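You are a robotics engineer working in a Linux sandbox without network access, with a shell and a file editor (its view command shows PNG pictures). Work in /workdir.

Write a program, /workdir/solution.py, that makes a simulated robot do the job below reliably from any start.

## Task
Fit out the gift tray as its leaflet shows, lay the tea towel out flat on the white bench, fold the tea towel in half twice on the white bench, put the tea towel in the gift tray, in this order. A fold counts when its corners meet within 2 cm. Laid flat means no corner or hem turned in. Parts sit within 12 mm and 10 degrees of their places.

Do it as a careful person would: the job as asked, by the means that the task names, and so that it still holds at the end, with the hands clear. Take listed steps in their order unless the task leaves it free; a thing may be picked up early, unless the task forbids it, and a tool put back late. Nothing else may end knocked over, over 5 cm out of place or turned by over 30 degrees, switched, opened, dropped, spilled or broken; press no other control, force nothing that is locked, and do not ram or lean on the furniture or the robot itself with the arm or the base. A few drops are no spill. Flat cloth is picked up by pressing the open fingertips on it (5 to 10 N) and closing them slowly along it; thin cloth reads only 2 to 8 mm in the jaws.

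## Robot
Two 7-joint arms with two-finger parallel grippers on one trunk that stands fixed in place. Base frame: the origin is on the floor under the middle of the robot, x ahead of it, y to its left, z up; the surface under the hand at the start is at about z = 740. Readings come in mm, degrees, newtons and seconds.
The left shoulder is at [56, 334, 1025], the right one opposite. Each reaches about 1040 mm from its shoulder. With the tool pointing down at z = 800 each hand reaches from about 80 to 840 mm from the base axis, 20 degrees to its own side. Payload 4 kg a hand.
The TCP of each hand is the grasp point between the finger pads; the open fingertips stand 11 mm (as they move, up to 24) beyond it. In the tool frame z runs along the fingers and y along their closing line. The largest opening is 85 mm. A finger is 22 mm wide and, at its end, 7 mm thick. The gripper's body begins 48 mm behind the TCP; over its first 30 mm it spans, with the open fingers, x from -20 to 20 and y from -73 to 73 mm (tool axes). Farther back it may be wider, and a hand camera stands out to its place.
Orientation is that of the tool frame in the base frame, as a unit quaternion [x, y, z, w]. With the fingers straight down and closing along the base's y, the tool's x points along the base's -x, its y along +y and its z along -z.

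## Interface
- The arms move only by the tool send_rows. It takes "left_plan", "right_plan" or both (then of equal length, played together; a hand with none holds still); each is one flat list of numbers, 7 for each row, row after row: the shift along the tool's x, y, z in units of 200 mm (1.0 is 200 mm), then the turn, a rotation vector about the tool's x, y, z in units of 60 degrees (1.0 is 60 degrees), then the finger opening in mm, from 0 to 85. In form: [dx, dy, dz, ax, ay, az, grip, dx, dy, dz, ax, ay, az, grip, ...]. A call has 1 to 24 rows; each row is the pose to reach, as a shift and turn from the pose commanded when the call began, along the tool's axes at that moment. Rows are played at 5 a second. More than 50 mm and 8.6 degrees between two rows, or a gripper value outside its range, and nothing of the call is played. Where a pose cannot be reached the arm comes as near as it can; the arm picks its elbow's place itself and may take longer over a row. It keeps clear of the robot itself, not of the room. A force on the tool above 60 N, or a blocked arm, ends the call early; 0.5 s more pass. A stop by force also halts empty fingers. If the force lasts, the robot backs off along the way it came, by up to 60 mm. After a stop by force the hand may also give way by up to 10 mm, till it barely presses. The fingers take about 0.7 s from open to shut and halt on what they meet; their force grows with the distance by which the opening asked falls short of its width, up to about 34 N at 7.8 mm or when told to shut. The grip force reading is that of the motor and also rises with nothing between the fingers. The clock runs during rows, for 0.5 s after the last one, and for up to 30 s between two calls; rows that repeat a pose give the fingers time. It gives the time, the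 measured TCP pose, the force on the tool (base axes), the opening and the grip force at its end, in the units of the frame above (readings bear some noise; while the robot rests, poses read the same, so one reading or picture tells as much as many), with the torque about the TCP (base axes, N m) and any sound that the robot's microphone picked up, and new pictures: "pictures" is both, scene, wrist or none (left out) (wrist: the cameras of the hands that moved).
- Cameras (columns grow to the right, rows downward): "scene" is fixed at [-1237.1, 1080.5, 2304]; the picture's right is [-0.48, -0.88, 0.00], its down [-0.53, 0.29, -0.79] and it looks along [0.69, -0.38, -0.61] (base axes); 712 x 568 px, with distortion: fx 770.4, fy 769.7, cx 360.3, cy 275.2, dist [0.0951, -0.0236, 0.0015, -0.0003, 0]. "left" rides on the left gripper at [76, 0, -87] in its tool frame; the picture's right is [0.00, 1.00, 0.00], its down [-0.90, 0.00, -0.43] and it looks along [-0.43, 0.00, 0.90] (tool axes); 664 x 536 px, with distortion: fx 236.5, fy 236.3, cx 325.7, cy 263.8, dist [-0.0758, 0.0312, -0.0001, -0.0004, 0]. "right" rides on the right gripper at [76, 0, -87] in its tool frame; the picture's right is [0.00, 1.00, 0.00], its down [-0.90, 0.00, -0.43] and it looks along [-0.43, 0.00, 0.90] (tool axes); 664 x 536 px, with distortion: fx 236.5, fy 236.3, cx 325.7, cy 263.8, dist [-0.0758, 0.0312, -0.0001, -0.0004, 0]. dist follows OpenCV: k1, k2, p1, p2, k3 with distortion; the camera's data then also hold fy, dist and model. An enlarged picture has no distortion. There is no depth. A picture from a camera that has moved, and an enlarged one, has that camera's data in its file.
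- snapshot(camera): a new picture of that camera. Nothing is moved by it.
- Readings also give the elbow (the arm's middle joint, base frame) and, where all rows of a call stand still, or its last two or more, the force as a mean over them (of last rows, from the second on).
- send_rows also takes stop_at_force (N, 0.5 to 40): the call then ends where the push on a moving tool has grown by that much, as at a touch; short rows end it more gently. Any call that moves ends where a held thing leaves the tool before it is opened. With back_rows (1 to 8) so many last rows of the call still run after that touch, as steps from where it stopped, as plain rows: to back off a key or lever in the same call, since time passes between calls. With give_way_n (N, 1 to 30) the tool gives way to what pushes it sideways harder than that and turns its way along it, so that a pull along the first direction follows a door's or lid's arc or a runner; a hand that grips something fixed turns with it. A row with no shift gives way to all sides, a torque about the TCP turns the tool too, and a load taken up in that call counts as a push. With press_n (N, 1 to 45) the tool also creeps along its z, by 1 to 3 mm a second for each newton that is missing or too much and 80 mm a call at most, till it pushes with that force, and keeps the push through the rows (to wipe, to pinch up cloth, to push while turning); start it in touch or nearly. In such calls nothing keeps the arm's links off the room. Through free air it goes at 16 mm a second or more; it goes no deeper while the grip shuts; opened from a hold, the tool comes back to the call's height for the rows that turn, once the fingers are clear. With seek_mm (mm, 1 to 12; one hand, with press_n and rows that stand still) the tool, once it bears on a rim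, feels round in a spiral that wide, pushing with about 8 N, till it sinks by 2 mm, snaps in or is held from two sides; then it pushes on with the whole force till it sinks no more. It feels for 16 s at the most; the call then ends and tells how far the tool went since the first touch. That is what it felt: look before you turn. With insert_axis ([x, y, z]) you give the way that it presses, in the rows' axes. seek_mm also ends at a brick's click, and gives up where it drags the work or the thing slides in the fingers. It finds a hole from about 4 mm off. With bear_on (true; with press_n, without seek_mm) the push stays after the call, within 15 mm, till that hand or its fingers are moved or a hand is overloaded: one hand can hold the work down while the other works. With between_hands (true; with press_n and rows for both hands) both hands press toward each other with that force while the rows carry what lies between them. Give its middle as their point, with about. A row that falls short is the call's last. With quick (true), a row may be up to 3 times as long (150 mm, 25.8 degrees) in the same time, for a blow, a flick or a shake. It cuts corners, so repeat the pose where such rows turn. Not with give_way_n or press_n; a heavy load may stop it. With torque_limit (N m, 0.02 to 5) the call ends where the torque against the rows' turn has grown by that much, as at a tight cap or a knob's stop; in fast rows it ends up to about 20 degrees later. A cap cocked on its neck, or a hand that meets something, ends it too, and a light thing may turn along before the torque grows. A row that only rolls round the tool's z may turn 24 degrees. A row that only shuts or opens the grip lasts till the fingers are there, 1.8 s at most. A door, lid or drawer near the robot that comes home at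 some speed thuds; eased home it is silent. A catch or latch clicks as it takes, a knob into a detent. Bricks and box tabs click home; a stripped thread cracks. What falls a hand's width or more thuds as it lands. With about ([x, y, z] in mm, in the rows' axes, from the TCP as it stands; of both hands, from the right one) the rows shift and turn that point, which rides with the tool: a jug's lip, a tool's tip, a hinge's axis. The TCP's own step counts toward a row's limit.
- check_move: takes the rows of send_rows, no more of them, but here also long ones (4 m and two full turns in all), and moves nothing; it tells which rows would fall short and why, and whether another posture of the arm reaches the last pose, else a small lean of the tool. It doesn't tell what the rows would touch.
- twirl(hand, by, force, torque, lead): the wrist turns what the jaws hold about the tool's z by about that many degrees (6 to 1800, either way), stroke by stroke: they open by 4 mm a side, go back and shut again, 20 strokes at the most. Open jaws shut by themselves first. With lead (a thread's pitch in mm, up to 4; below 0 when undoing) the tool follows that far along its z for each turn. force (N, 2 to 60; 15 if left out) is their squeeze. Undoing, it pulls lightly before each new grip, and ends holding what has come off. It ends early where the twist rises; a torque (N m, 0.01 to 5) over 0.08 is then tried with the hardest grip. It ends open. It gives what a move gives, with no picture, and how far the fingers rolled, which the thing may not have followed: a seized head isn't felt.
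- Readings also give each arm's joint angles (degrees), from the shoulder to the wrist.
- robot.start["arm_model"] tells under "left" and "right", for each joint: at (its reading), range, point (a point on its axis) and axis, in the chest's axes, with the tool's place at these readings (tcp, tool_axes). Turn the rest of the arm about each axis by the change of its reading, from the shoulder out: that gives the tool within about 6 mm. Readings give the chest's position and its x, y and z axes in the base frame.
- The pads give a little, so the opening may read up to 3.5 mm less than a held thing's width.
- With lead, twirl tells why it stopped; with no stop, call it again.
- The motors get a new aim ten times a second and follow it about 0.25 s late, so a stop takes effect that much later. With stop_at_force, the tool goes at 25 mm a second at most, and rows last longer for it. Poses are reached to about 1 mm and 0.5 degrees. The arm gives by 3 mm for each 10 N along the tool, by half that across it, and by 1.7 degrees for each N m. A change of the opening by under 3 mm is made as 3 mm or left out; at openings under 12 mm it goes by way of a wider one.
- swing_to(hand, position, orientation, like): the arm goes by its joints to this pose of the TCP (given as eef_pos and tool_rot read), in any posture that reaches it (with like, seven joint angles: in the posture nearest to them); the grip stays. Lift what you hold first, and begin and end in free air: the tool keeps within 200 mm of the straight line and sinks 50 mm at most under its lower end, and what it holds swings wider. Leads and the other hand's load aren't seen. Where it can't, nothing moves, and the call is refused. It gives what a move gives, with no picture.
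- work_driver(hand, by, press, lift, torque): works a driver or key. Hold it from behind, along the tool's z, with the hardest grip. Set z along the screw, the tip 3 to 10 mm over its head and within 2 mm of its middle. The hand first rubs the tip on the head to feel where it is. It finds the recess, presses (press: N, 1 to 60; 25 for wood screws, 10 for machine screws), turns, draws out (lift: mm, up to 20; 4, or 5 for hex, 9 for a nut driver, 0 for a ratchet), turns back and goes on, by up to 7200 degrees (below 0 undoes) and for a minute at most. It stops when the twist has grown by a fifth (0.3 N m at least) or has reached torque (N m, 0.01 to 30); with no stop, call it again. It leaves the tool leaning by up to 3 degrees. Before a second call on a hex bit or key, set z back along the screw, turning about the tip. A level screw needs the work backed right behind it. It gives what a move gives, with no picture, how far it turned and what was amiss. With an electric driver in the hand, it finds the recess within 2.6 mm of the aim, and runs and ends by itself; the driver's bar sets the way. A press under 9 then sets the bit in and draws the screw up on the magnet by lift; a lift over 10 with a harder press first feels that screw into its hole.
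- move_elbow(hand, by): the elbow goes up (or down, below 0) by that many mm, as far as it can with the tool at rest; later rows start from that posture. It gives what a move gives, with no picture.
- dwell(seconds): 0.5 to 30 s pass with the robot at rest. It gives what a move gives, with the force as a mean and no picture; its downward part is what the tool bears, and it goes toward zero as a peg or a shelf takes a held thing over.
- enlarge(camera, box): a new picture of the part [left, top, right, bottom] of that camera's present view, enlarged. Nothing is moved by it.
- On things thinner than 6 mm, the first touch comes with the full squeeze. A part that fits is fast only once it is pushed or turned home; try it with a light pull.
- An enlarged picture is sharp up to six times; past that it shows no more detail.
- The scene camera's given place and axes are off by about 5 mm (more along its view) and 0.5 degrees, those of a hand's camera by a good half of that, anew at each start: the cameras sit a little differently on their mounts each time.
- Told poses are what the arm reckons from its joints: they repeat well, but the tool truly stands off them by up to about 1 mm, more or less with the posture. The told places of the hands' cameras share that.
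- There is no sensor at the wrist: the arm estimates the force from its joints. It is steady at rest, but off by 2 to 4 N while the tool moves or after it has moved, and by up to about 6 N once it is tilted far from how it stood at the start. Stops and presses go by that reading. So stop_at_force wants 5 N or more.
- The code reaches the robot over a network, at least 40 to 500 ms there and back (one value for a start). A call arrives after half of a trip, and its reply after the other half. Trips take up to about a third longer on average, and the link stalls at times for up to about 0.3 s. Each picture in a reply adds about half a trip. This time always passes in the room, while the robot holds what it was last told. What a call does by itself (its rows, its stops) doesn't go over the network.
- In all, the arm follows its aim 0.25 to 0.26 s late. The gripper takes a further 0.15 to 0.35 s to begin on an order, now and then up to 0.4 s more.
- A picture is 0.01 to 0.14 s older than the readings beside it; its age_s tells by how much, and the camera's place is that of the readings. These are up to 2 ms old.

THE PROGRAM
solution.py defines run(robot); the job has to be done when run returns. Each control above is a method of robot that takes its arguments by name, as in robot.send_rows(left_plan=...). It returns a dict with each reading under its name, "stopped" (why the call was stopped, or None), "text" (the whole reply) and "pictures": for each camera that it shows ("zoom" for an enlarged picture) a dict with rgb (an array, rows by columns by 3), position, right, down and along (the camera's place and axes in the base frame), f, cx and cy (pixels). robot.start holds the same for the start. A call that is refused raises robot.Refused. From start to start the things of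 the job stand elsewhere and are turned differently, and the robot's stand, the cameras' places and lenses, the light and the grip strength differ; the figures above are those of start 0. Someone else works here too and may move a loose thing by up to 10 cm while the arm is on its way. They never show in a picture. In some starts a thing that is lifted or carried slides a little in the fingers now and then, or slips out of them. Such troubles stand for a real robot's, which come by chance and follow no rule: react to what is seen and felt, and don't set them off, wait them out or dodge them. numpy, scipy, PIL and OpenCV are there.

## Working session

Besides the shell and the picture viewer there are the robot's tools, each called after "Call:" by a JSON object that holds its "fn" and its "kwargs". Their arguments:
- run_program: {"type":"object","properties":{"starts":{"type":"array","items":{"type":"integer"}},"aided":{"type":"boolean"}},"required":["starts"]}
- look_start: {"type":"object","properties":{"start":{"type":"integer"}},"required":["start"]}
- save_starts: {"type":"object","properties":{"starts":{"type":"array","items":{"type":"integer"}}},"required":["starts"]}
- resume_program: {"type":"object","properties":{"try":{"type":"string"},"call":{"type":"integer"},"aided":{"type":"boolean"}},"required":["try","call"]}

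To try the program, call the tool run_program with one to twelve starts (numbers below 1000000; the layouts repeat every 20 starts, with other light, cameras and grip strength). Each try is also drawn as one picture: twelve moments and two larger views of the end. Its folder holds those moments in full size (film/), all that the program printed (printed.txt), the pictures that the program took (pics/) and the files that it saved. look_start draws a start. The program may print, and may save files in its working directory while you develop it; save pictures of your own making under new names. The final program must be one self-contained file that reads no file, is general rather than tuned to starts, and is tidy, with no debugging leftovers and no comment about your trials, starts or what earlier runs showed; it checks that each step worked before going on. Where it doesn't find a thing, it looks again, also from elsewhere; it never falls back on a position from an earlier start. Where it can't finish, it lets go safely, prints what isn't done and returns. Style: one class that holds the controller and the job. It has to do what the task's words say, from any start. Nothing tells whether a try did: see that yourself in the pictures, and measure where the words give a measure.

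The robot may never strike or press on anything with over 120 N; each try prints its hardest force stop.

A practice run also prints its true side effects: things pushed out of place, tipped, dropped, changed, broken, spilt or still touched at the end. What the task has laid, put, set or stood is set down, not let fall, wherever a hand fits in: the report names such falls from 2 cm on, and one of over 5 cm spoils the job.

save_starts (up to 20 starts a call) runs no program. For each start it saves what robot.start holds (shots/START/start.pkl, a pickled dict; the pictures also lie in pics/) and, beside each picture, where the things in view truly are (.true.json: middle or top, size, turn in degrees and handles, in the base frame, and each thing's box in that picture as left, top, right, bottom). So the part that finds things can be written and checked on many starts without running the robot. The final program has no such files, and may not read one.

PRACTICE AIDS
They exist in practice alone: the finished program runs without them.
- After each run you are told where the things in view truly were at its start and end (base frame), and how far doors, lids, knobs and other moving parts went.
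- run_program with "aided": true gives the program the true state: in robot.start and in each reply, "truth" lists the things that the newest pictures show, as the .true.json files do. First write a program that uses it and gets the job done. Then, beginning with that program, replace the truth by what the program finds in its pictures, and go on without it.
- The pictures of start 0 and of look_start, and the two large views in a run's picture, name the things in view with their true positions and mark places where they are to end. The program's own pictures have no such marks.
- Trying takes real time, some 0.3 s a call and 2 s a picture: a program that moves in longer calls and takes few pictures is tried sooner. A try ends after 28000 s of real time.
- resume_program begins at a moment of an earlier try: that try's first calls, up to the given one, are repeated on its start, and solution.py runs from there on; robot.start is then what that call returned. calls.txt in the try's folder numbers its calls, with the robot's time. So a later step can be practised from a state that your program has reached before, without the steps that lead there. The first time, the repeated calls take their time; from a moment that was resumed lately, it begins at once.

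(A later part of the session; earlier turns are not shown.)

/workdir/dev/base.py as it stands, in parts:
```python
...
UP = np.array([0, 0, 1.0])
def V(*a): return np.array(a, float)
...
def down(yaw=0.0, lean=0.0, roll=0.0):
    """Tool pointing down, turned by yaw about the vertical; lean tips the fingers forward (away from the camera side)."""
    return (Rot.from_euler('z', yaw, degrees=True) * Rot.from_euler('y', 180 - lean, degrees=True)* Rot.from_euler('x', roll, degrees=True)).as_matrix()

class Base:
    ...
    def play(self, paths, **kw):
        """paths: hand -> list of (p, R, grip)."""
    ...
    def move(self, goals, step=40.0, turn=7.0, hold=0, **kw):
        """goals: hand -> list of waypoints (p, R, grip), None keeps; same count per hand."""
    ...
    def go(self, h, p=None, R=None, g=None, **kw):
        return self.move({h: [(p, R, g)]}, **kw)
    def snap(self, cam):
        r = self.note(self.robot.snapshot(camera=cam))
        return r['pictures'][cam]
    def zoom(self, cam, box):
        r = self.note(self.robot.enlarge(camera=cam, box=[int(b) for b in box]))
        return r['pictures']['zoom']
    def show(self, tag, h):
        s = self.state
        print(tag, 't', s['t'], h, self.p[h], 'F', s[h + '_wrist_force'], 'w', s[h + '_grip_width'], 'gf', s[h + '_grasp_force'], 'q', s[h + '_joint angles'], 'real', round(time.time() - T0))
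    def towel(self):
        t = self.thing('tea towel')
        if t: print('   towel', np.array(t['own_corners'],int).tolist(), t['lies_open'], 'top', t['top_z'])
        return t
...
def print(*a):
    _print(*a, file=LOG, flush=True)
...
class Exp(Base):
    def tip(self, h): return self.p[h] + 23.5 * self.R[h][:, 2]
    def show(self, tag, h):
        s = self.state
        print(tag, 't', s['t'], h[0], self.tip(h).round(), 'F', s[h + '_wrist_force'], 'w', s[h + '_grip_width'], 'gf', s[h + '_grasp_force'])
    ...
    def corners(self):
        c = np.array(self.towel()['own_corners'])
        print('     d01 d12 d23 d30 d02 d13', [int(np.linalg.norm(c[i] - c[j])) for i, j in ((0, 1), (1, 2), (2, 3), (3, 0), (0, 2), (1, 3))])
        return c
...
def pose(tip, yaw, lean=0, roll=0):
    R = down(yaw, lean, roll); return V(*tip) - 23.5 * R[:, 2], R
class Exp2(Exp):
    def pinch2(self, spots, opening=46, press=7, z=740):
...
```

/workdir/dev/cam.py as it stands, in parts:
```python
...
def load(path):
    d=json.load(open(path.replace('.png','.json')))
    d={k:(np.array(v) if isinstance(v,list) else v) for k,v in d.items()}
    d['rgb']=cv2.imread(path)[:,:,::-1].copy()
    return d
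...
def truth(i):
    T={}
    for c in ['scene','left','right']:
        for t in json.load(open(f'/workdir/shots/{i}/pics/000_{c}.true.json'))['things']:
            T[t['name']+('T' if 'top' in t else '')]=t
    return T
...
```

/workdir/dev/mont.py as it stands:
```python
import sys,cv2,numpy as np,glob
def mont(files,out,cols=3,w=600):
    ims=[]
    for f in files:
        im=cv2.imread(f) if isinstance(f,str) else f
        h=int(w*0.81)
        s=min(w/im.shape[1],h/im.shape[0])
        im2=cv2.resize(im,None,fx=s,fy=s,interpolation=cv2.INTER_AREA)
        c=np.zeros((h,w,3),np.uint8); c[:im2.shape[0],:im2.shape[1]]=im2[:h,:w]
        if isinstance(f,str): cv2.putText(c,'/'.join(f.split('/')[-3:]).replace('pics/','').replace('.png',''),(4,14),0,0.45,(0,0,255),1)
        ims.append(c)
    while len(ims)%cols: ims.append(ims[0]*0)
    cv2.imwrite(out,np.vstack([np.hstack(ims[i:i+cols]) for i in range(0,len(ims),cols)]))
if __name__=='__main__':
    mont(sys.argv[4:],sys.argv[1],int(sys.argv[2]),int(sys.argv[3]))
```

View /workdir/v/m.png

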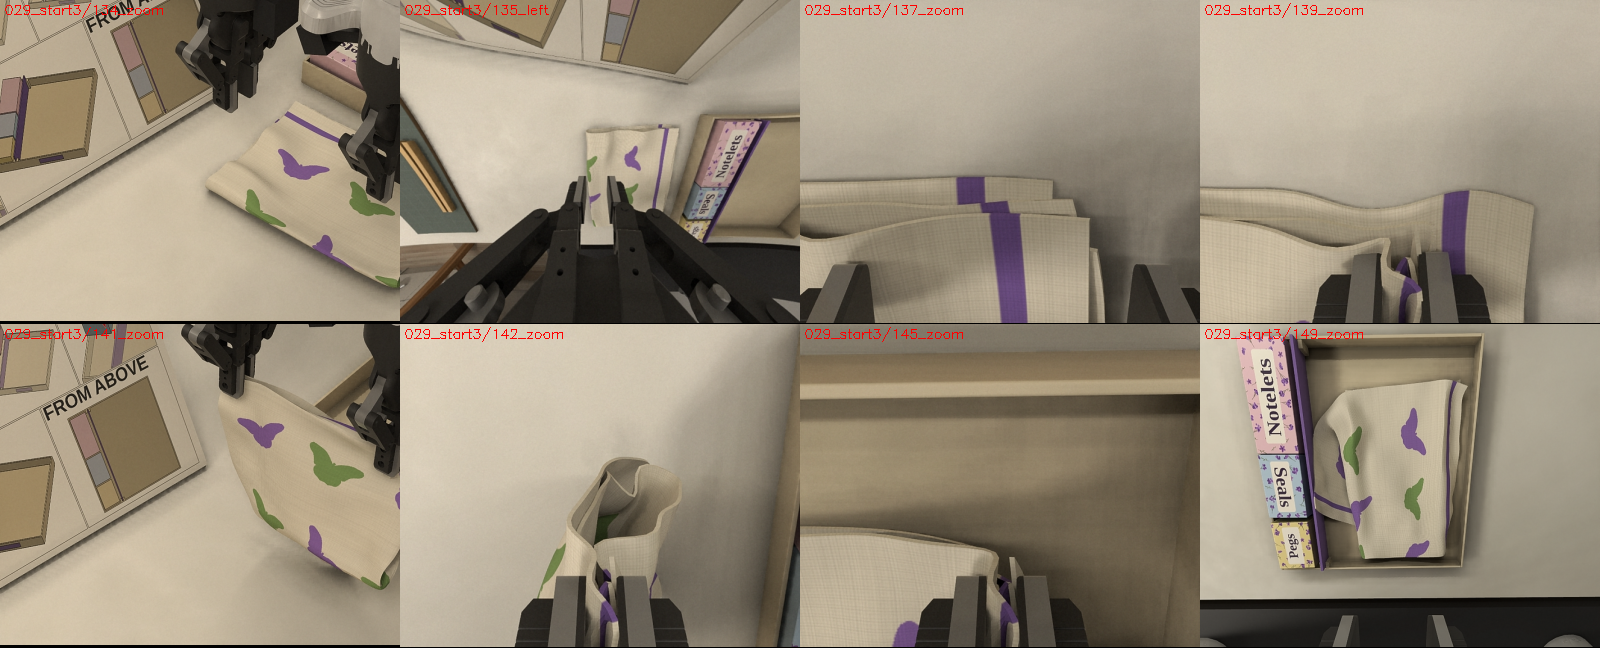

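```bash
cd /workdir && cat >> dev/base.py <<'EOF'
def reach(g):
    """How far the fingertips stand beyond the TCP at opening g."""
    return np.interp(g, [0, 20, 40, 60, 85], [23.5, 22.8, 21, 17.7, 11])
EOF
cat > dev/e18.py <<'EOF'
class Job(Exp2):
    def run(self):
        tx, ty = 381, 20; d = 81; G = 58; y0 = 184; cx = 392
        def pair(y, z, r=0, e=1, x=cx):
            return {'left': pose(V(x + d + e, y, 740 + z), 180, 0, r), 'right': pose(V(x - d - e, y, 740 + z), -180, 0, r)}
        def run(pts, g=None, **k): self.move({h: [pair(*p)[h] + (g,) for p in pts] for h in self.p}, step=25, **k)
        r0 = 9
        run([(y0 + G / 2, 70, r0, 0), (y0 + G / 2, 11, r0, 0)], G, hold=1)
        rows = {}
        for h in self.p:
            t = self.tip(h); yaw = 180 if h == 'left' else -180
            rows[h] = [(self.p[h], self.R[h], G)] * 4 + [pose(t + V(0, (G - g) / 2, 0), yaw, 0, r) + (g,) for g, r in ((50, 10), (42, 12), (34, 14), (26, 17), (18, 20), (12, 22), (0, 22), (0, 22), (0, 22))]
        self.play(rows, press_n=8, insert_axis=[0.0, float(self.R['left'][2, 1] * -1), float(-self.R['left'][2, 2])])
        self.show('grip', 'left'); self.show('grip', 'right'); self.zoom('left', [246, 190, 406, 320]); self.corners()
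        run([(y0 + 60, 60, 10), (y0 + 70, 190)], hold=1); self.zoom('scene', [290, 140, 460, 290]); self.zoom('left', [246, 190, 406, 320]); self.corners()
        run([(ty + 120, 190, 0, 1, tx), (ty + 100, 150, 0, 1, tx), (ty - 10, 90, 0, 1, tx), (ty - 85, 25, 0, 1, tx)])
        self.zoom('left', [246, 190, 406, 320]); self.corners()
        self.play({h: [(self.p[h], self.R[h], 0)] * 3 + [(self.p[h] - V(0, g / 2 - 4, 0), self.R[h], g) for g in (16, 24, 32)] for h in self.p}, press_n=4)
        self.move({h: [(self.p[h] + V(0, 0, 110),)] for h in self.p})
        self.move({'left': [pose((400, 300, 1050), 180)], 'right': [pose((320, -12, 1050), -180)]})
        self.zoom('right', [200, 50, 460, 310]); self.corners()
def run(robot):
    Job(robot).run()
EOF
cat dev/base.py dev/e18.py > solution.py
cat > dev/last.sh <<'EOF'
#!/bin/bash
# usage: last.sh cols width [skip]
cd /workdir; d=$(ls -d runs/* | tail -1); echo $d; cut -c1-140 $d/log.txt; python3 dev/mont.py v/m.png ${1:-3} ${2:-480} $(ls $d/pics/*.png | grep -v /000_ | tail -n +$((${3:-0}+1)))
EOF
```

```text
(no output)
```

Call:
{"fn": "resume_program", "kwargs": {"try": "023_start3", "call": 98, "aided": true}}

```text
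start 3: the program ran to its end; ended at 266 s after 12 calls; force stops 0; side effects: none; picture: runs/030_start3/film.png
truly, at the start (base frame, mm): purple card divider middle [390.0, 653.0, 767.0], turned -90.0 degrees; pink notelet box middle [252.0, 717.0, 767.0], turned -72.0 degrees; blue seal box middle [549.0, 777.0, 766.0], turned 9.0 degrees; yellow peg box middle [455.0, 711.0, 767.0], turned -50.0 degrees; tea towel middle [476.0, 426.0, 760.0], its own corners [[461.0, 511.0, 741.0], [356.0, 417.0, 741.0], [591.0, 390.0, 754.0], [513.0, 546.0, 756.0]], 27% lying open; white bench top [580.0, 330.0, 740.0], turned -90.0 degrees; gift tray top [380.0, -12.0, 744.0], turned -90.0 degrees; gift tray middle [380.0, 20.0, 755.0], turned -90.0 degrees; gift set leaflet middle [683.0, 383.0, 873.0], turned -98.0 degrees; gift parts board middle [390.0, 698.0, 748.0], turned -90.0 degrees
truly, at the end (base frame, mm): purple card divider middle [380.0, 91.0, 765.0], turned -89.0 degrees; pink notelet box middle [456.0, 125.0, 765.0], turned -90.0 degrees; blue seal box middle [362.0, 125.0, 765.0], turned 90.0 degrees; yellow peg box middle [285.0, 124.0, 765.0], turned -90.0 degrees; tea towel middle [378.0, 47.0, 762.0], its own corners [[472.0, -101.0, 759.0], [473.0, -98.0, 746.0], [488.0, 167.0, 748.0], [490.0, 167.0, 758.0]], 43% lying open; white bench top [580.0, 330.0, 740.0], turned -90.0 degrees; gift tray top [381.0, -11.0, 744.0], turned -89.0 degrees; gift tray middle [381.0, 20.0, 755.0], turned -89.0 degrees; gift set leaflet middle [683.0, 383.0, 873.0], turned -98.0 degrees
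```

```bash
cd /workdir && dev/last.sh 5 320 1
```

```text
runs/030_start3
grip t 251.0 l [474. 241. 744.] F [-1.4, -1.6, 6.5] w 7.1 gf 18.5
grip t 251.0 r [312. 243. 748.] F [0.2, 0.1, 5.6] w 3.2 gf 17.2
   towel [[489, 231, 756], [483, 241, 744], [492, 238, 742], [493, 238, 741]] 0.23 top 764.0
     d01 d12 d23 d30 d02 d13 [16, 9, 1, 17, 15, 10]
   towel [[482, 254, 942], [482, 254, 922], [493, 234, 742], [497, 236, 741]] 0.15 top 947.0
     d01 d12 d23 d30 d02 d13 [20, 181, 4, 202, 201, 182]
   towel [[473, -66, 782], [473, -66, 762], [488, 169, 749], [490, 171, 759]] 0.41 top 792.0
     d01 d12 d23 d30 d02 d13 [20, 235, 10, 238, 237, 237]
   towel [[472, -101, 759], [473, -98, 746], [488, 167, 748], [490, 167, 758]] 0.43 top 793.0
     d01 d12 d23 d30 d02 d13 [13, 265, 10, 268, 268, 265]
```

View /workdir/v/m.png

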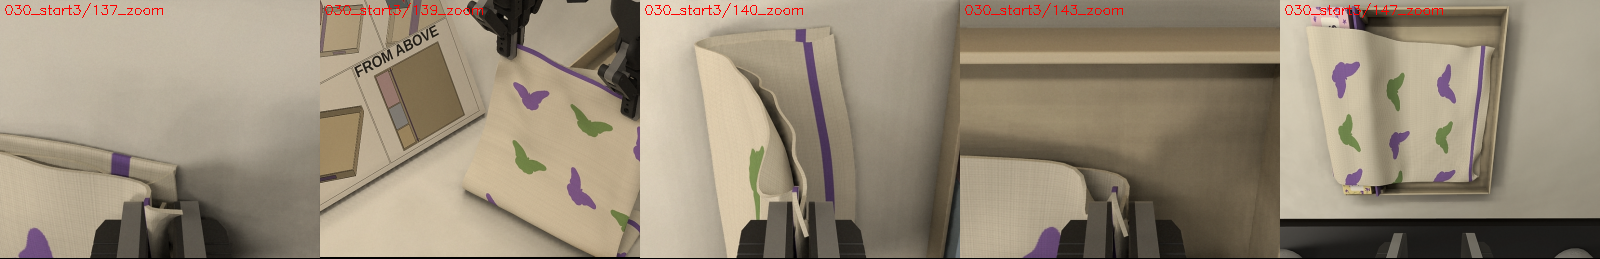

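```bash
cd /workdir && cat >> dev/base.py <<'EOF'
def lowtip(xyz, yaw, roll, g):
    """Pose with the outer edge of the lower fingertip at xyz."""
    R = down(yaw, 0, roll)
    s = -np.sign(R[2, 1])
    return V(*xyz) - reach(g) * R[:, 2] - s * (g / 2 + 7) * R[:, 1], R, g
EOF
cat > dev/e19.py <<'EOF'
class Job(Exp2):
    def run(self):
        tx, ty = 381, 20; G = 50; cx = 390; ye = 344; h = 'left'; r = -55; yaw = 180
        self.snap('left'); print(self.towel()['corners'])
        self.move({'right': [pose((250, 150, 950), -180)], 'left': [pose((cx, 400, 900), 180)]})
        self.go(h, *lowtip((cx, ye + 25, 800), yaw, r, G), hold=1)
        self.go(h, *lowtip((cx, ye + 25, 741), yaw, r, G), step=15, hold=1); self.show('down', h)
        self.zoom('left', [226, 170, 426, 330])
        self.go(h, *lowtip((cx, ye - 32, 740.5), yaw, r, G), step=8, hold=1); self.show('under', h)
        self.zoom('left', [226, 170, 426, 330]); self.corners()
        self.play({h: [lowtip((cx, ye - 32, 741), yaw, r, g) for g in (40, 30, 20, 12, 0, 0)]}); self.show('shut', h)
        self.zoom('left', [226, 170, 426, 330]); self.corners()
        self.move({h: [pose((cx, ye - 50, 810), yaw, 0, r * 0.6), pose((cx, ye - 100, 940), yaw, 0, 0)]}, step=25, hold=2)
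        self.zoom('scene', [290, 140, 460, 290]); self.corners()
        self.go('right', *pose((300, -300, 1000), -180))
        self.move({h: [pose((cx, ye - 100, 940), 90), pose((cx, ye - 100, 940), 0)]}, hold=1)
        self.move({h: [pose((tx, ty + 120, 930), 0), pose((tx, ty + 80, 890), 0, 0, -10), pose((tx, ty - 10, 830), 0, 0, -25), pose((tx, ty - 85, 765), 0, 0, -30)]}, step=25, hold=1)
        self.zoom('scene', [320, 180, 490, 330]); self.corners()
        self.move({h: [(None, None, 25), (self.p[h] + V(0, -18, 22),), (self.p[h] + V(0, -25, 120),)]})
        self.go(h, *pose((320, -12, 1050), 0))
        self.zoom('left', [200, 50, 460, 310]); self.corners()
def run(robot):
    Job(robot).run()
EOF
cat dev/base.py dev/e19.py > solution.py
```

```text
(no output)
```

Call:
{"fn": "resume_program", "kwargs": {"try": "023_start3", "call": 98, "aided": true}}

```text
start 3: the program ran to its end; ended at 278 s after 19 calls; force stops 0; side effects: none; picture: runs/031_start3/film.png
truly, at the start (base frame, mm): purple card divider middle [390.0, 653.0, 767.0], turned -90.0 degrees; pink notelet box middle [252.0, 717.0, 767.0], turned -72.0 degrees; blue seal box middle [549.0, 777.0, 766.0], turned 9.0 degrees; yellow peg box middle [455.0, 711.0, 767.0], turned -50.0 degrees; tea towel middle [476.0, 426.0, 760.0], its own corners [[461.0, 511.0, 741.0], [356.0, 417.0, 741.0], [591.0, 390.0, 754.0], [513.0, 546.0, 756.0]], 27% lying open; white bench top [580.0, 330.0, 740.0], turned -90.0 degrees; gift tray top [380.0, -12.0, 744.0], turned -90.0 degrees; gift tray middle [380.0, 20.0, 755.0], turned -90.0 degrees; gift set leaflet middle [683.0, 383.0, 873.0], turned -98.0 degrees; gift parts board middle [390.0, 698.0, 748.0], turned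 -90.0 degrees
truly, at the end (base frame, mm): purple card divider middle [380.0, 91.0, 765.0], turned -89.0 degrees; pink notelet box middle [455.0, 125.0, 765.0], turned -90.0 degrees; blue seal box middle [362.0, 125.0, 765.0], turned 90.0 degrees; yellow peg box middle [286.0, 125.0, 765.0], turned -88.0 degrees; tea towel middle [383.0, 7.0, 753.0], its own corners [[289.0, 84.0, 754.0], [292.0, 81.0, 752.0], [288.0, 77.0, 747.0], [295.0, 68.0, 745.0]], 22% lying open; white bench top [580.0, 330.0, 740.0], turned -90.0 degrees; gift tray top [381.0, -11.0, 744.0], turned -89.0 degrees; gift tray middle [381.0, 20.0, 755.0], turned -89.0 degrees
```

```bash
cd /workdir && dev/last.sh 3 400 2
```

```text
runs/031_start3
   towel [[493, 194, 752], [484, 192, 750], [492, 197, 741], [496, 202, 741]] 0.26 top 770.0
[[270.0, 331.0, 754.0], [285.0, 179.0, 755.0], [493.0, 194.0, 752.0], [488.0, 342.0, 742.0]]
down t 251.0 l [389. 347. 765.] F [0.4, 1.7, -1.5] w 50.4 gf 0.0
under t 253.6 l [390. 290. 765.] F [0.9, 2.9, -0.4] w 50.4 gf 0.1
   towel [[491, 172, 752], [481, 170, 749], [490, 176, 741], [494, 181, 741]] 0.25 top 769.0
     d01 d12 d23 d30 d02 d13 [10, 13, 6, 14, 11, 18]
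shut t 255.6 l [390. 307. 748.] F [-0.2, -1.4, 1.7] w 2.8 gf 37.7
   towel [[490, 168, 751], [481, 166, 749], [490, 172, 741], [494, 177, 741]] 0.26 top 769.0
     d01 d12 d23 d30 d02 d13 [9, 13, 6, 14, 10, 18]
   towel [[477, 227, 784], [468, 238, 785], [471, 260, 786], [471, 263, 783]] 0.09 top 947.0
     d01 d12 d23 d30 d02 d13 [14, 22, 4, 36, 33, 25]
   towel [[289, 83, 754], [292, 81, 751], [288, 77, 747], [295, 68, 745]] 0.22 top 778.0
     d01 d12 d23 d30 d02 d13 [4, 6, 11, 18, 9, 14]
  short left 77.7 [378.7 -97.1 829.1] [ 379.4 -102.8  906.6] 
   towel [[289, 84, 754], [292, 81, 752], [288, 77, 747], [295, 68, 745]] 0.22 top 778.0
     d01 d12 d23 d30 d02 d13 [4, 7, 11, 19, 9, 15]
```

View /workdir/v/m.png

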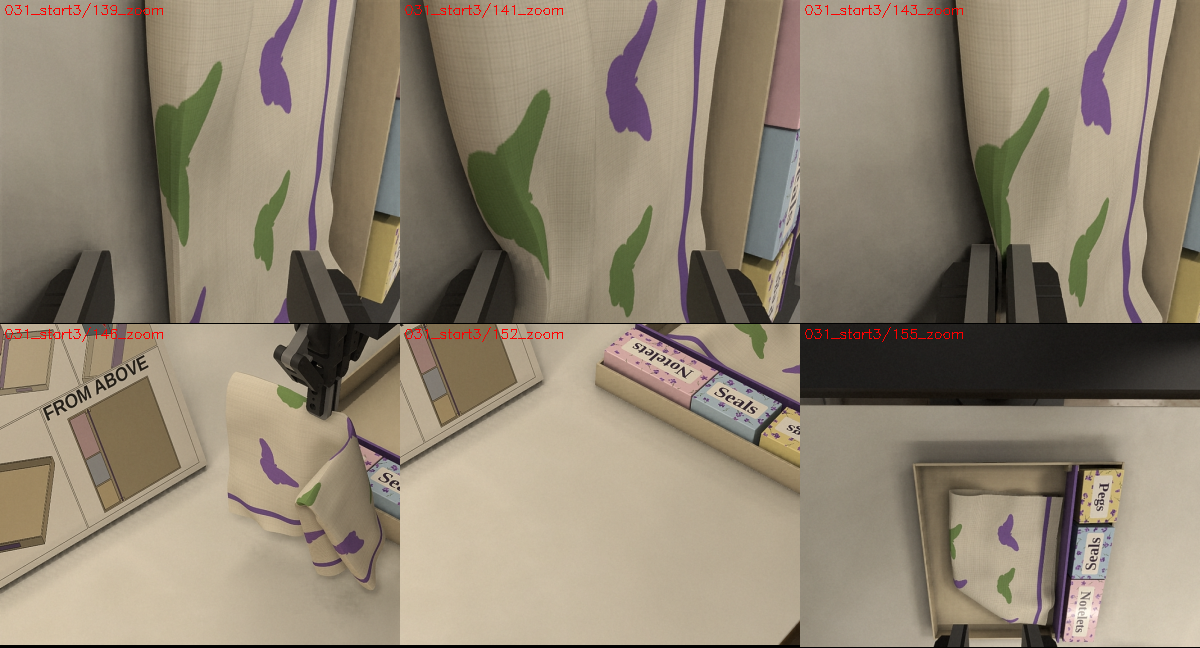

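```bash
cd /workdir && cat > dev/e20.py <<'EOF'
class Job(Exp2):
    def run(self):
        self.go('left', *pose((400, 300, 950), 180), 46); self.move({'left': [pose((380, 380, 900), 270)], 'right': [pose((380, 150, 900), -90)]})
        yl, yr, m = 355, 190, 361
        self.pinch2({'right': ((m, yr), -90, 0), 'left': ((m, yl), 270, 0)})
        d = (yl - yr) / 2 + 1.5; cy = (yl + yr) / 2
        def pair(x, y, z, a, r=0):
            u = V(-np.sin(np.radians(a)), np.cos(np.radians(a)), 0) * d
            return {'left': pose(V(x, y, 740 + z) + u, 270 + a, 0, r), 'right': pose(V(x, y, 740 + z) - u, -90 + a, 0, r)}
        def run(pts, **k): self.move({h: [pair(*p)[h] for p in pts] for h in self.p}, step=25, **k)
        tx, ty = 381, 20; Y = ty + 135
        run([(m, cy, 190, 0)], hold=1); self.corners()
        run([(m + (tx - m) * s, cy + (Y + 100 - cy) * s, 190, -90 * s) for s in np.linspace(0, 1, 7)[1:]] + [(tx, Y + 290, 175, -90, 50)], hold=1)
        self.zoom('scene', [250, 170, 420, 320]); self.corners()
        run([(tx, Y + 280, 130, -90, 55), (tx, Y + 200, 60, -90, 55), (tx, Y + 150, 12, -90, 55)], hold=1)
        self.zoom('scene', [250, 170, 420, 320]); self.corners()
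        self.move({h: [(self.p[h] + UP * 8, None, 20), (self.p[h] + UP * 8 - 30 * self.R[h][:, 2],), (self.p[h] + V(0, -40, 110),)] for h in self.p})
        self.zoom('left', [200, 100, 460, 330]); self.corners(); print(self.towel()['corners'])
def run(robot):
    Job(robot).run()
EOF
cat dev/base.py dev/e20.py > solution.py
```

```text
(no output)
```

Call:
{"fn": "resume_program", "kwargs": {"try": "022_start3", "call": 85, "aided": true}}

```text
start 3: the program ran to its end; ended at 245 s after 12 calls; force stops 0; side effects: none; picture: runs/032_start3/film.png
truly, at the start (base frame, mm): purple card divider middle [390.0, 653.0, 767.0], turned -90.0 degrees; pink notelet box middle [252.0, 717.0, 767.0], turned -72.0 degrees; blue seal box middle [549.0, 777.0, 766.0], turned 9.0 degrees; yellow peg box middle [455.0, 711.0, 767.0], turned -50.0 degrees; tea towel middle [476.0, 426.0, 760.0], its own corners [[461.0, 511.0, 741.0], [356.0, 417.0, 741.0], [591.0, 390.0, 754.0], [513.0, 546.0, 756.0]], 27% lying open; white bench top [580.0, 330.0, 740.0], turned -90.0 degrees; gift tray top [380.0, -12.0, 744.0], turned -90.0 degrees; gift tray middle [380.0, 20.0, 755.0], turned -90.0 degrees; gift set leaflet middle [683.0, 383.0, 873.0], turned -98.0 degrees; gift parts board middle [390.0, 698.0, 748.0], turned -90.0 degrees
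truly, at the end (base frame, mm): purple card divider middle [380.0, 91.0, 765.0], turned -89.0 degrees; pink notelet box middle [455.0, 125.0, 765.0], turned -90.0 degrees; blue seal box middle [362.0, 125.0, 765.0], turned 90.0 degrees; yellow peg box middle [286.0, 125.0, 765.0], turned -88.0 degrees; tea towel middle [376.0, 372.0, 746.0], its own corners [[482.0, 412.0, 741.0], [475.0, 452.0, 741.0], [476.0, 452.0, 743.0], [481.0, 445.0, 743.0]], 27% lying open; white bench top [580.0, 330.0, 740.0], turned -90.0 degrees; gift tray top [381.0, -11.0, 744.0], turned -89.0 degrees; gift set leaflet middle [683.0, 383.0, 873.0], turned -98.0 degrees; gift tray middle [381.0, 20.0, 755.0], turned -89.0 degrees
```

```bash
cd /workdir && dev/last.sh 3 400 1; tail -3 runs/032_start3/calls.txt | cut -c1-100
```

```text
runs/032_start3
pinched t 230.6 r [362. 192. 742.] F [0.8, 0.3, 6.2] w 2.0 gf 37.3
     [53.5, 56.9, -13.1, 69.9, 13.6, 54.4, 21.0] [272.9, -51.0, 1255.9]
pinched t 230.6 l [361. 357. 743.] F [-2.2, 0.9, 6.8] w 6.0 gf 8.4
     [-5.1, 32.3, 0.0, 133.2, 0.7, 14.7, -85.5] [283.1, 355.1, 1379.8]
   towel [[377, 377, 787], [376, 368, 781], [356, 369, 781], [355, 370, 782]] 0.07 top 940.0
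     d01 d12 d23 d30 d02 d13 [10, 20, 1, 23, 23, 21]
   towel [[481, 414, 775], [474, 417, 773], [475, 436, 770], [481, 447, 780]] 0.08 top 924.0
     d01 d12 d23 d30 d02 d13 [7, 19, 16, 33, 23, 31]
   towel [[483, 412, 741], [476, 440, 741], [476, 450, 750], [481, 444, 760]] 0.25 top 768.0
     d01 d12 d23 d30 d02 d13 [28, 13, 12, 37, 39, 20]
   towel [[482, 412, 741], [475, 452, 741], [476, 452, 743], [481, 445, 743]] 0.27 top 769.0
     d01 d12 d23 d30 d02 d13 [40, 2, 8, 33, 40, 9]
   towel [[482, 412, 741], [475, 452, 741], [476, 452, 743], [481, 445, 743]] 0.27 top 769.0
[[273.0, 446.0, 769.0], [270.0, 297.0, 752.0], [483.0, 288.0, 748.0], [476.0, 452.0, 743.0]]
95 243.0 s enlarge
96 244.7 s send_rows
97 244.8 s enlarge
```

View /workdir/v/m.png

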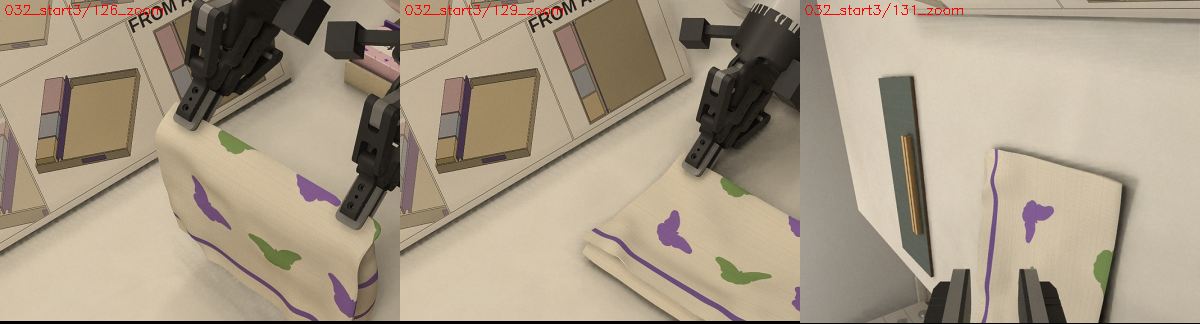

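```bash
cd /workdir && cat > dev/e20.py <<'EOF'
class Job(Exp2):
    def run(self):
        self.go('left', *pose((400, 300, 950), 180), 46); self.move({'left': [pose((380, 380, 900), 270)], 'right': [pose((380, 150, 900), -90)]})
        yl, yr, m = 355, 190, 361
        self.pinch2({'right': ((m, yr), -90, 0), 'left': ((m, yl), 270, 0)})
        d = (yl - yr) / 2 + 1.5; cy = (yl + yr) / 2
        def pair(x, y, z, a, r=0):
            u = V(-np.sin(np.radians(a)), np.cos(np.radians(a)), 0) * d
            return {'left': pose(V(x, y, 740 + z) + u, 270 + a, 0, r), 'right': pose(V(x, y, 740 + z) - u, -90 + a, 0, r)}
        def run(pts, **k): self.move({h: [pair(*p)[h] for p in pts] for h in self.p}, step=25, **k)
        tx, ty = 381, 20; Y = ty + 135
        run([(m, cy, 190, 0)], hold=1)
        run([(m + (tx - m) * s, cy + (Y + 100 - cy) * s, 190, -90 * s) for s in np.linspace(0, 1, 7)[1:]] + [(tx, Y + 380, 160, -90, 45)], hold=1)
        self.zoom('scene', [230, 190, 400, 340]); self.corners()
        run([(tx, Y + 260, 115, -90, 45), (tx, Y + 180, 55, -90, 45), (tx, Y + 130, 12, -90, 45)], hold=1)
        self.zoom('scene', [250, 170, 420, 320]); self.corners()
        self.move({h: [(self.p[h] + UP * 8, None, 20), (self.p[h] + UP * 8 - 30 * self.R[h][:, 2],), (self.p[h] + V(0, -30, 110),)] for h in self.p})
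        self.zoom('left', [200, 100, 460, 330]); self.corners(); print(self.towel()['corners'])
def run(robot):
    Job(robot).run()
EOF
cat dev/base.py dev/e20.py > solution.py
```

```text
(no output)
```

Call:
{"fn": "resume_program", "kwargs": {"try": "022_start3", "call": 85, "aided": true}}

```text
start 3: the program ran to its end; ended at 247 s after 12 calls; force stops 0; side effects: none; picture: runs/033_start3/film.png
truly, at the start (base frame, mm): purple card divider middle [390.0, 653.0, 767.0], turned -90.0 degrees; pink notelet box middle [252.0, 717.0, 767.0], turned -72.0 degrees; blue seal box middle [549.0, 777.0, 766.0], turned 9.0 degrees; yellow peg box middle [455.0, 711.0, 767.0], turned -50.0 degrees; tea towel middle [476.0, 426.0, 760.0], its own corners [[461.0, 511.0, 741.0], [356.0, 417.0, 741.0], [591.0, 390.0, 754.0], [513.0, 546.0, 756.0]], 27% lying open; white bench top [580.0, 330.0, 740.0], turned -90.0 degrees; gift tray top [380.0, -12.0, 744.0], turned -90.0 degrees; gift tray middle [380.0, 20.0, 755.0], turned -90.0 degrees; gift set leaflet middle [683.0, 383.0, 873.0], turned -98.0 degrees; gift parts board middle [390.0, 698.0, 748.0], turned -90.0 degrees
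truly, at the end (base frame, mm): purple card divider middle [380.0, 91.0, 765.0], turned -89.0 degrees; pink notelet box middle [455.0, 125.0, 765.0], turned -90.0 degrees; blue seal box middle [362.0, 125.0, 765.0], turned 90.0 degrees; yellow peg box middle [286.0, 125.0, 765.0], turned -88.0 degrees; tea towel middle [372.0, 350.0, 744.0], its own corners [[476.0, 422.0, 741.0], [466.0, 434.0, 741.0], [466.0, 432.0, 746.0], [477.0, 429.0, 747.0]], 27% lying open; white bench top [580.0, 330.0, 740.0], turned -90.0 degrees; gift tray top [381.0, -11.0, 744.0], turned -89.0 degrees; gift set leaflet middle [683.0, 383.0, 873.0], turned -98.0 degrees; gift tray middle [381.0, 20.0, 755.0], turned -89.0 degrees
```

```bash
cd /workdir && dev/last.sh 3 400 1; tail -1 runs/033_start3/calls.txt | cut -c1-100
```

```text
runs/033_start3
pinched t 230.6 r [363. 193. 743.] F [0.2, 1.0, 7.3] w 3.2 gf 37.5
     [53.6, 56.9, -13.0, 69.9, 13.6, 54.4, 20.9] [273.0, -49.9, 1255.9]
pinched t 230.6 l [361. 356. 743.] F [-1.4, 1.6, 7.0] w 6.0 gf 7.0
     [-5.0, 32.1, 0.0, 133.8, 0.6, 13.7, -85.7] [281.9, 354.9, 1380.8]
   towel [[481, 501, 763], [470, 505, 759], [471, 541, 759], [481, 544, 766]] 0.08 top 914.0
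     d01 d12 d23 d30 d02 d13 [12, 36, 12, 43, 41, 41]
   towel [[476, 422, 741], [466, 434, 741], [466, 432, 746], [477, 429, 747]] 0.26 top 772.0
     d01 d12 d23 d30 d02 d13 [15, 5, 11, 9, 15, 13]
   towel [[476, 422, 741], [466, 434, 741], [466, 432, 746], [477, 429, 747]] 0.27 top 770.0
     d01 d12 d23 d30 d02 d13 [15, 5, 11, 9, 15, 13]
   towel [[476, 422, 741], [466, 434, 741], [466, 432, 746], [477, 429, 747]] 0.27 top 770.0
[[258.0, 413.0, 741.0], [276.0, 263.0, 758.0], [483.0, 272.0, 754.0], [477.0, 429.0, 747.0]]
97 246.4 s enlarge
```

View /workdir/v/m.png

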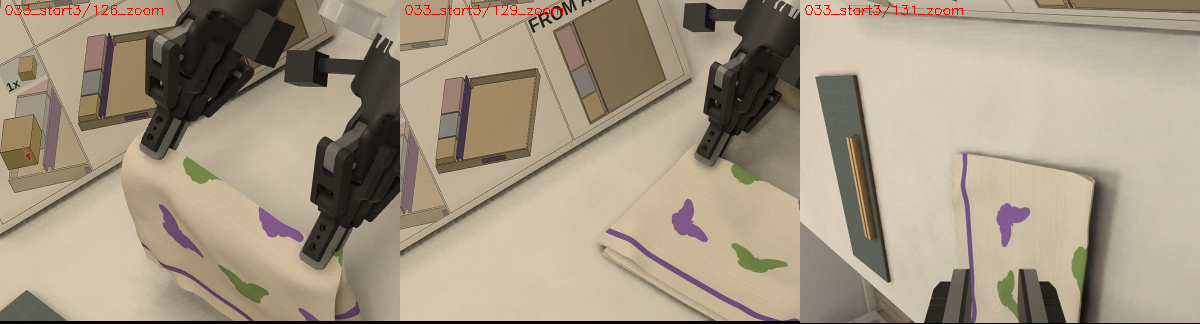

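```bash
cd /workdir && cat > dev/e21.py <<'EOF'
class Job(Exp2):
    def run(self):
        tx, ty = 381, 20; G = 46; cx = 378; ye = 267; r = 50; d = 82; Y = ty + 135
        S = {'left': 1, 'right': -1}
        def low(y, z, g): return {h: lowtip((cx + S[h] * d, y, z), 180 * S[h], r, g) for h in S}
        def pair(x, y, z, r): return {h: pose((x + S[h] * (d + 1), y, 740 + z), 180 * S[h], 0, r) for h in S}
        def run(ps, **k): self.move({h: [p[h] for p in ps] for h in S}, **k)
        run([low(ye - 12, 790, G)], hold=1)
        run([low(ye - 12, 741, G)], step=15, hold=1)
        for h in S: self.show('down', h)
        run([low(ye + 35, 740.5, G)], step=10, hold=1)
        self.zoom('left', [226, 170, 426, 330]); self.corners()
        self.play({h: [low(ye + 35, 741, g)[h] for g in (36, 26, 16, 0, 0)] for h in S})
        for h in S: self.show('shut', h)
        self.zoom('left', [226, 170, 426, 330]); self.corners()
        run([pair(cx, ye + 60, 70, 35), pair(cx, ye + 60, 205, 10)], step=25, hold=1)
        self.zoom('scene', [270, 160, 440, 310]); self.corners()
        run([pair(tx, Y + 40, 205, 10), pair(tx, ty + 90, 170, 10), pair(tx, ty - 10, 110, 15), pair(tx, ty - 60, 65, 20), pair(tx, ty - 98, 22, 20)], step=25, hold=1)
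        self.zoom('left', [226, 170, 426, 330]); self.corners()
        self.move({h: [(self.p[h] + UP * 4, None, 18), (self.p[h] + UP * 4 - 25 * self.R[h][:, 2],), (self.p[h] + V(0, -15, 110),)] for h in self.p})
        self.move({'left': [pose((400, 300, 1050), 180)], 'right': [pose((320, -12, 1050), -180)]})
        self.zoom('right', [200, 50, 460, 310]); self.corners()
def run(robot):
    Job(robot).run()
EOF
cat dev/base.py dev/e21.py > solution.py
```

```text
(no output)
```

Call:
{"fn": "resume_program", "kwargs": {"try": "033_start3", "call": 97, "aided": true}}

```text
start 3: the program ran to its end; ended at 269 s after 13 calls; force stops 0; side effects: none; picture: runs/034_start3/film.png
truly, at the start (base frame, mm): purple card divider middle [390.0, 653.0, 767.0], turned -90.0 degrees; pink notelet box middle [252.0, 717.0, 767.0], turned -72.0 degrees; blue seal box middle [549.0, 777.0, 766.0], turned 9.0 degrees; yellow peg box middle [455.0, 711.0, 767.0], turned -50.0 degrees; tea towel middle [476.0, 426.0, 760.0], its own corners [[461.0, 511.0, 741.0], [356.0, 417.0, 741.0], [591.0, 390.0, 754.0], [513.0, 546.0, 756.0]], 27% lying open; white bench top [580.0, 330.0, 740.0], turned -90.0 degrees; gift tray top [380.0, -12.0, 744.0], turned -90.0 degrees; gift tray middle [380.0, 20.0, 755.0], turned -90.0 degrees; gift set leaflet middle [683.0, 383.0, 873.0], turned -98.0 degrees; gift parts board middle [390.0, 698.0, 748.0], turned -90.0 degrees
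truly, at the end (base frame, mm): purple card divider middle [380.0, 91.0, 765.0], turned -89.0 degrees; pink notelet box middle [455.0, 125.0, 765.0], turned -90.0 degrees; blue seal box middle [362.0, 125.0, 765.0], turned 90.0 degrees; yellow peg box middle [286.0, 125.0, 765.0], turned -88.0 degrees; tea towel middle [376.0, -16.0, 749.0], its own corners [[485.0, 54.0, 745.0], [475.0, 64.0, 745.0], [472.0, 62.0, 751.0], [477.0, 60.0, 753.0]], 27% lying open; white bench top [580.0, 330.0, 740.0], turned -90.0 degrees; gift tray top [381.0, -11.0, 744.0], turned -89.0 degrees; gift tray middle [381.0, 20.0, 755.0], turned -89.0 degrees; gift set leaflet middle [683.0, 383.0, 873.0], turned -98.0 degrees
```

```bash
cd /workdir && dev/last.sh 5 320 1; tail -1 runs/034_start3/calls.txt | cut -c1-100
```

```text
runs/034_start3
down t 249.4 l [460. 277. 762.] F [-0.6, -0.3, 0.5] w 46.1 gf 0.1
down t 249.4 r [295. 277. 762.] F [-1.3, -0.4, 0.3] w 46.1 gf 0.1
   towel [[477, 448, 741], [466, 460, 741], [466, 458, 746], [478, 455, 747]] 0.26 top 770.0
     d01 d12 d23 d30 d02 d13 [16, 5, 12, 9, 15, 14]
shut t 253.9 l [460. 307. 748.] F [-2.3, 2.1, 6.1] w 3.6 gf 37.8
shut t 253.9 r [296. 307. 749.] F [-1.3, 1.2, 4.1] w 8.0 gf 37.2
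   towel [[477, 449, 741], [467, 459, 741], [465, 457, 747], [474, 453, 748]] 0.26 top 775.0
     d01 d12 d23 d30 d02 d13 [14, 6, 9, 8, 15, 11]
   towel [[479, 322, 796], [468, 325, 790], [464, 345, 793], [470, 346, 797]] 0.06 top 956.0
     d01 d12 d23 d30 d02 d13 [12, 20, 7, 25, 27, 22]
   towel [[485, 53, 745], [475, 63, 745], [472, 62, 751], [477, 61, 752]] 0.25 top 778.0
     d01 d12 d23 d30 d02 d13 [14, 6, 5, 13, 16, 7]
   towel [[485, 54, 745], [475, 64, 745], [472, 62, 751], [477, 60, 753]] 0.27 top 773.0
     d01 d12 d23 d30 d02 d13 [14, 7, 5, 12, 16, 9]
110 268.6 s enlarge
```

View /workdir/v/m.png

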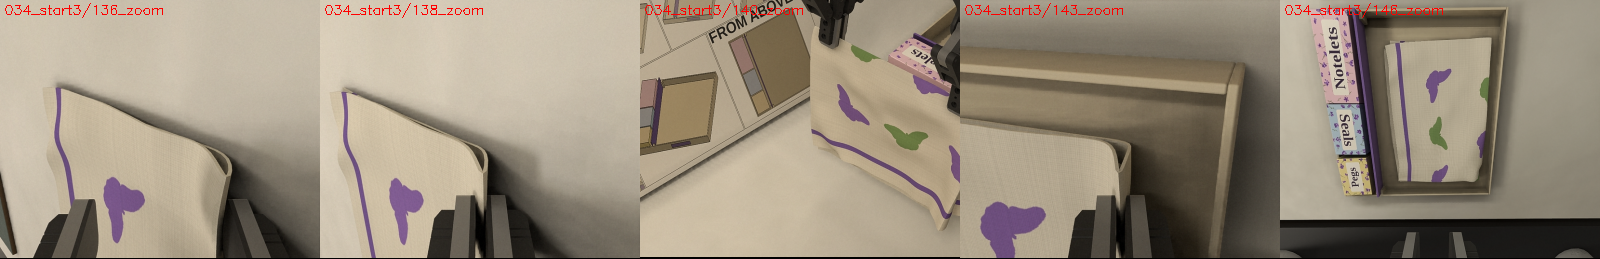

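```bash
cd /workdir && python3 dev/mont.py v/m.png 4 400 shots/{0,5,9,14}/pics/000_left.png shots/{0,5,9,14}/pics/000_right.png && cd dev && python3 -c "
from cam import *
for i in range(20):
    T=truth(i); s=pickle.load(open(f'/workdir/shots/{i}/start.pkl','rb'))
    f=lambda n:(T[n]['centre'][:2],T[n]['yaw']) if n in T else None
    g=lambda n:'%4d %4d %4d'%(*T[n]['centre'][:2],T[n]['yaw']) if n in T else '-'
    print(i,'tray',g('gift tray')[:9],'|brd',g('gift parts board'),'|leaf',g('gift set leaflet'),'|tow','%d %d'%tuple(T['tea towel']['centre'][:2]),T['tea towel']['lies_open'],'|L',np.round(s['left_eef_pos']).astype(int),np.round(s['right_eef_pos']).astype(int))
"
```

```text
0 tray  430  -80 |brd  435  610  -90 |leaf  752  215  -77 |tow 421 298 0.27 |L [ 450  306 1059] [ 373  -47 1087]
1 tray  380 -130 |brd  385  560  -90 |leaf  674  243 -102 |tow 463 239 0.26 |L [ 481  253 1050] [ 528 -128 1001]
2 tray  380  -30 |brd  389  646  -92 |leaf - |tow 399 358 0.27 |L [ 222  640 1062] [ 376   -1 1064]
3 tray  380   20 |brd  390  698  -90 |leaf  683  383  -98 |tow 476 426 0.27 |L [ 452  413 1046] [ 376   18 1033]
4 tray  430  -80 |brd  422  613  -93 |leaf  716  154  -95 |tow 547 297 0.26 |L [ 501  378 1050] [ 523 -144 1029]
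5 tray  480  -80 |brd  485  603  -89 |leaf  805  221  -99 |tow 596 299 0.26 |L [542 315 996] [ 450  -94 1056]
6 tray  380 -130 |brd  385  560  -90 |leaf  681  163  -74 |tow 479 261 0.24 |L [ 454  299 1078] [ 453  -76 1056]
7 tray  380 -130 |brd  385  560  -90 |leaf  665  109  -90 |tow 511 217 0.22 |L [520 350 990] [ 532 -111 1015]
8 tray  430 -130 |brd  428  559  -84 |leaf  681  237  -87 |tow 479 272 0.29 |L [563 350 981] [ 534 -107 1026]
9 tray  380   20 |brd  388  696  -92 |leaf  658  377  -98 |tow 412 384 0.31 |L [ 450  428 1090] [ 376  -21 1080]
10 tray  380  -30 |brd  403  638  -82 |leaf  669  287  -78 |tow 506 337 0.23 |L [ 286  748 1044] [ 535  -92 1010]
11 tray  480  -80 |brd  496  626  -87 |leaf  805  112  -87 |tow 563 305 0.3 |L [ 501  343 1087] [ 530 -118 1014]
12 tray  430 -130 |brd  424  559  -91 |leaf  712  171  -98 |tow 542 261 0.27 |L [ 491  234 1030] [ 432 -158 1070]
13 tray  430 -130 |brd  435  555  -95 |leaf  750  177  -82 |tow 495 286 0.3 |L [483 248 999] [ 523 -146  994]
14 tray  380 -130 |brd  394  572  -89 |leaf  685  143  -95 |tow 472 266 0.3 |L [ 454  298 1065] [ 449  -94 1083]
15 tray  480   20 |brd  506  713  -90 |leaf - |tow 489 368 0.26 |L [273 756 992] [ 374  -35 1028]
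16 tray  430  -30 |brd  435  660  -90 |leaf  660  361  -91 |tow 518 319 0.23 |L [ 507  526 1010] [538 -78 986]
17 tray  430 -130 |brd  452  563  -89 |leaf  746  218 -104 |tow 457 187 0.27 |L [ 490  323 1056] [ 514 -174 1032]
18 tray  380 -130 |brd  414  571  -82 |leaf  662   79  -91 |tow 391 265 0.27 |L [ 453  301 1049] [ 536  -91 1023]
19 tray  380  -30 |brd  401  659  -94 |leaf  677  318  -89 |tow 412 359 0.27 |L [ 449  437 1042] [ 375  -33 1047]
```

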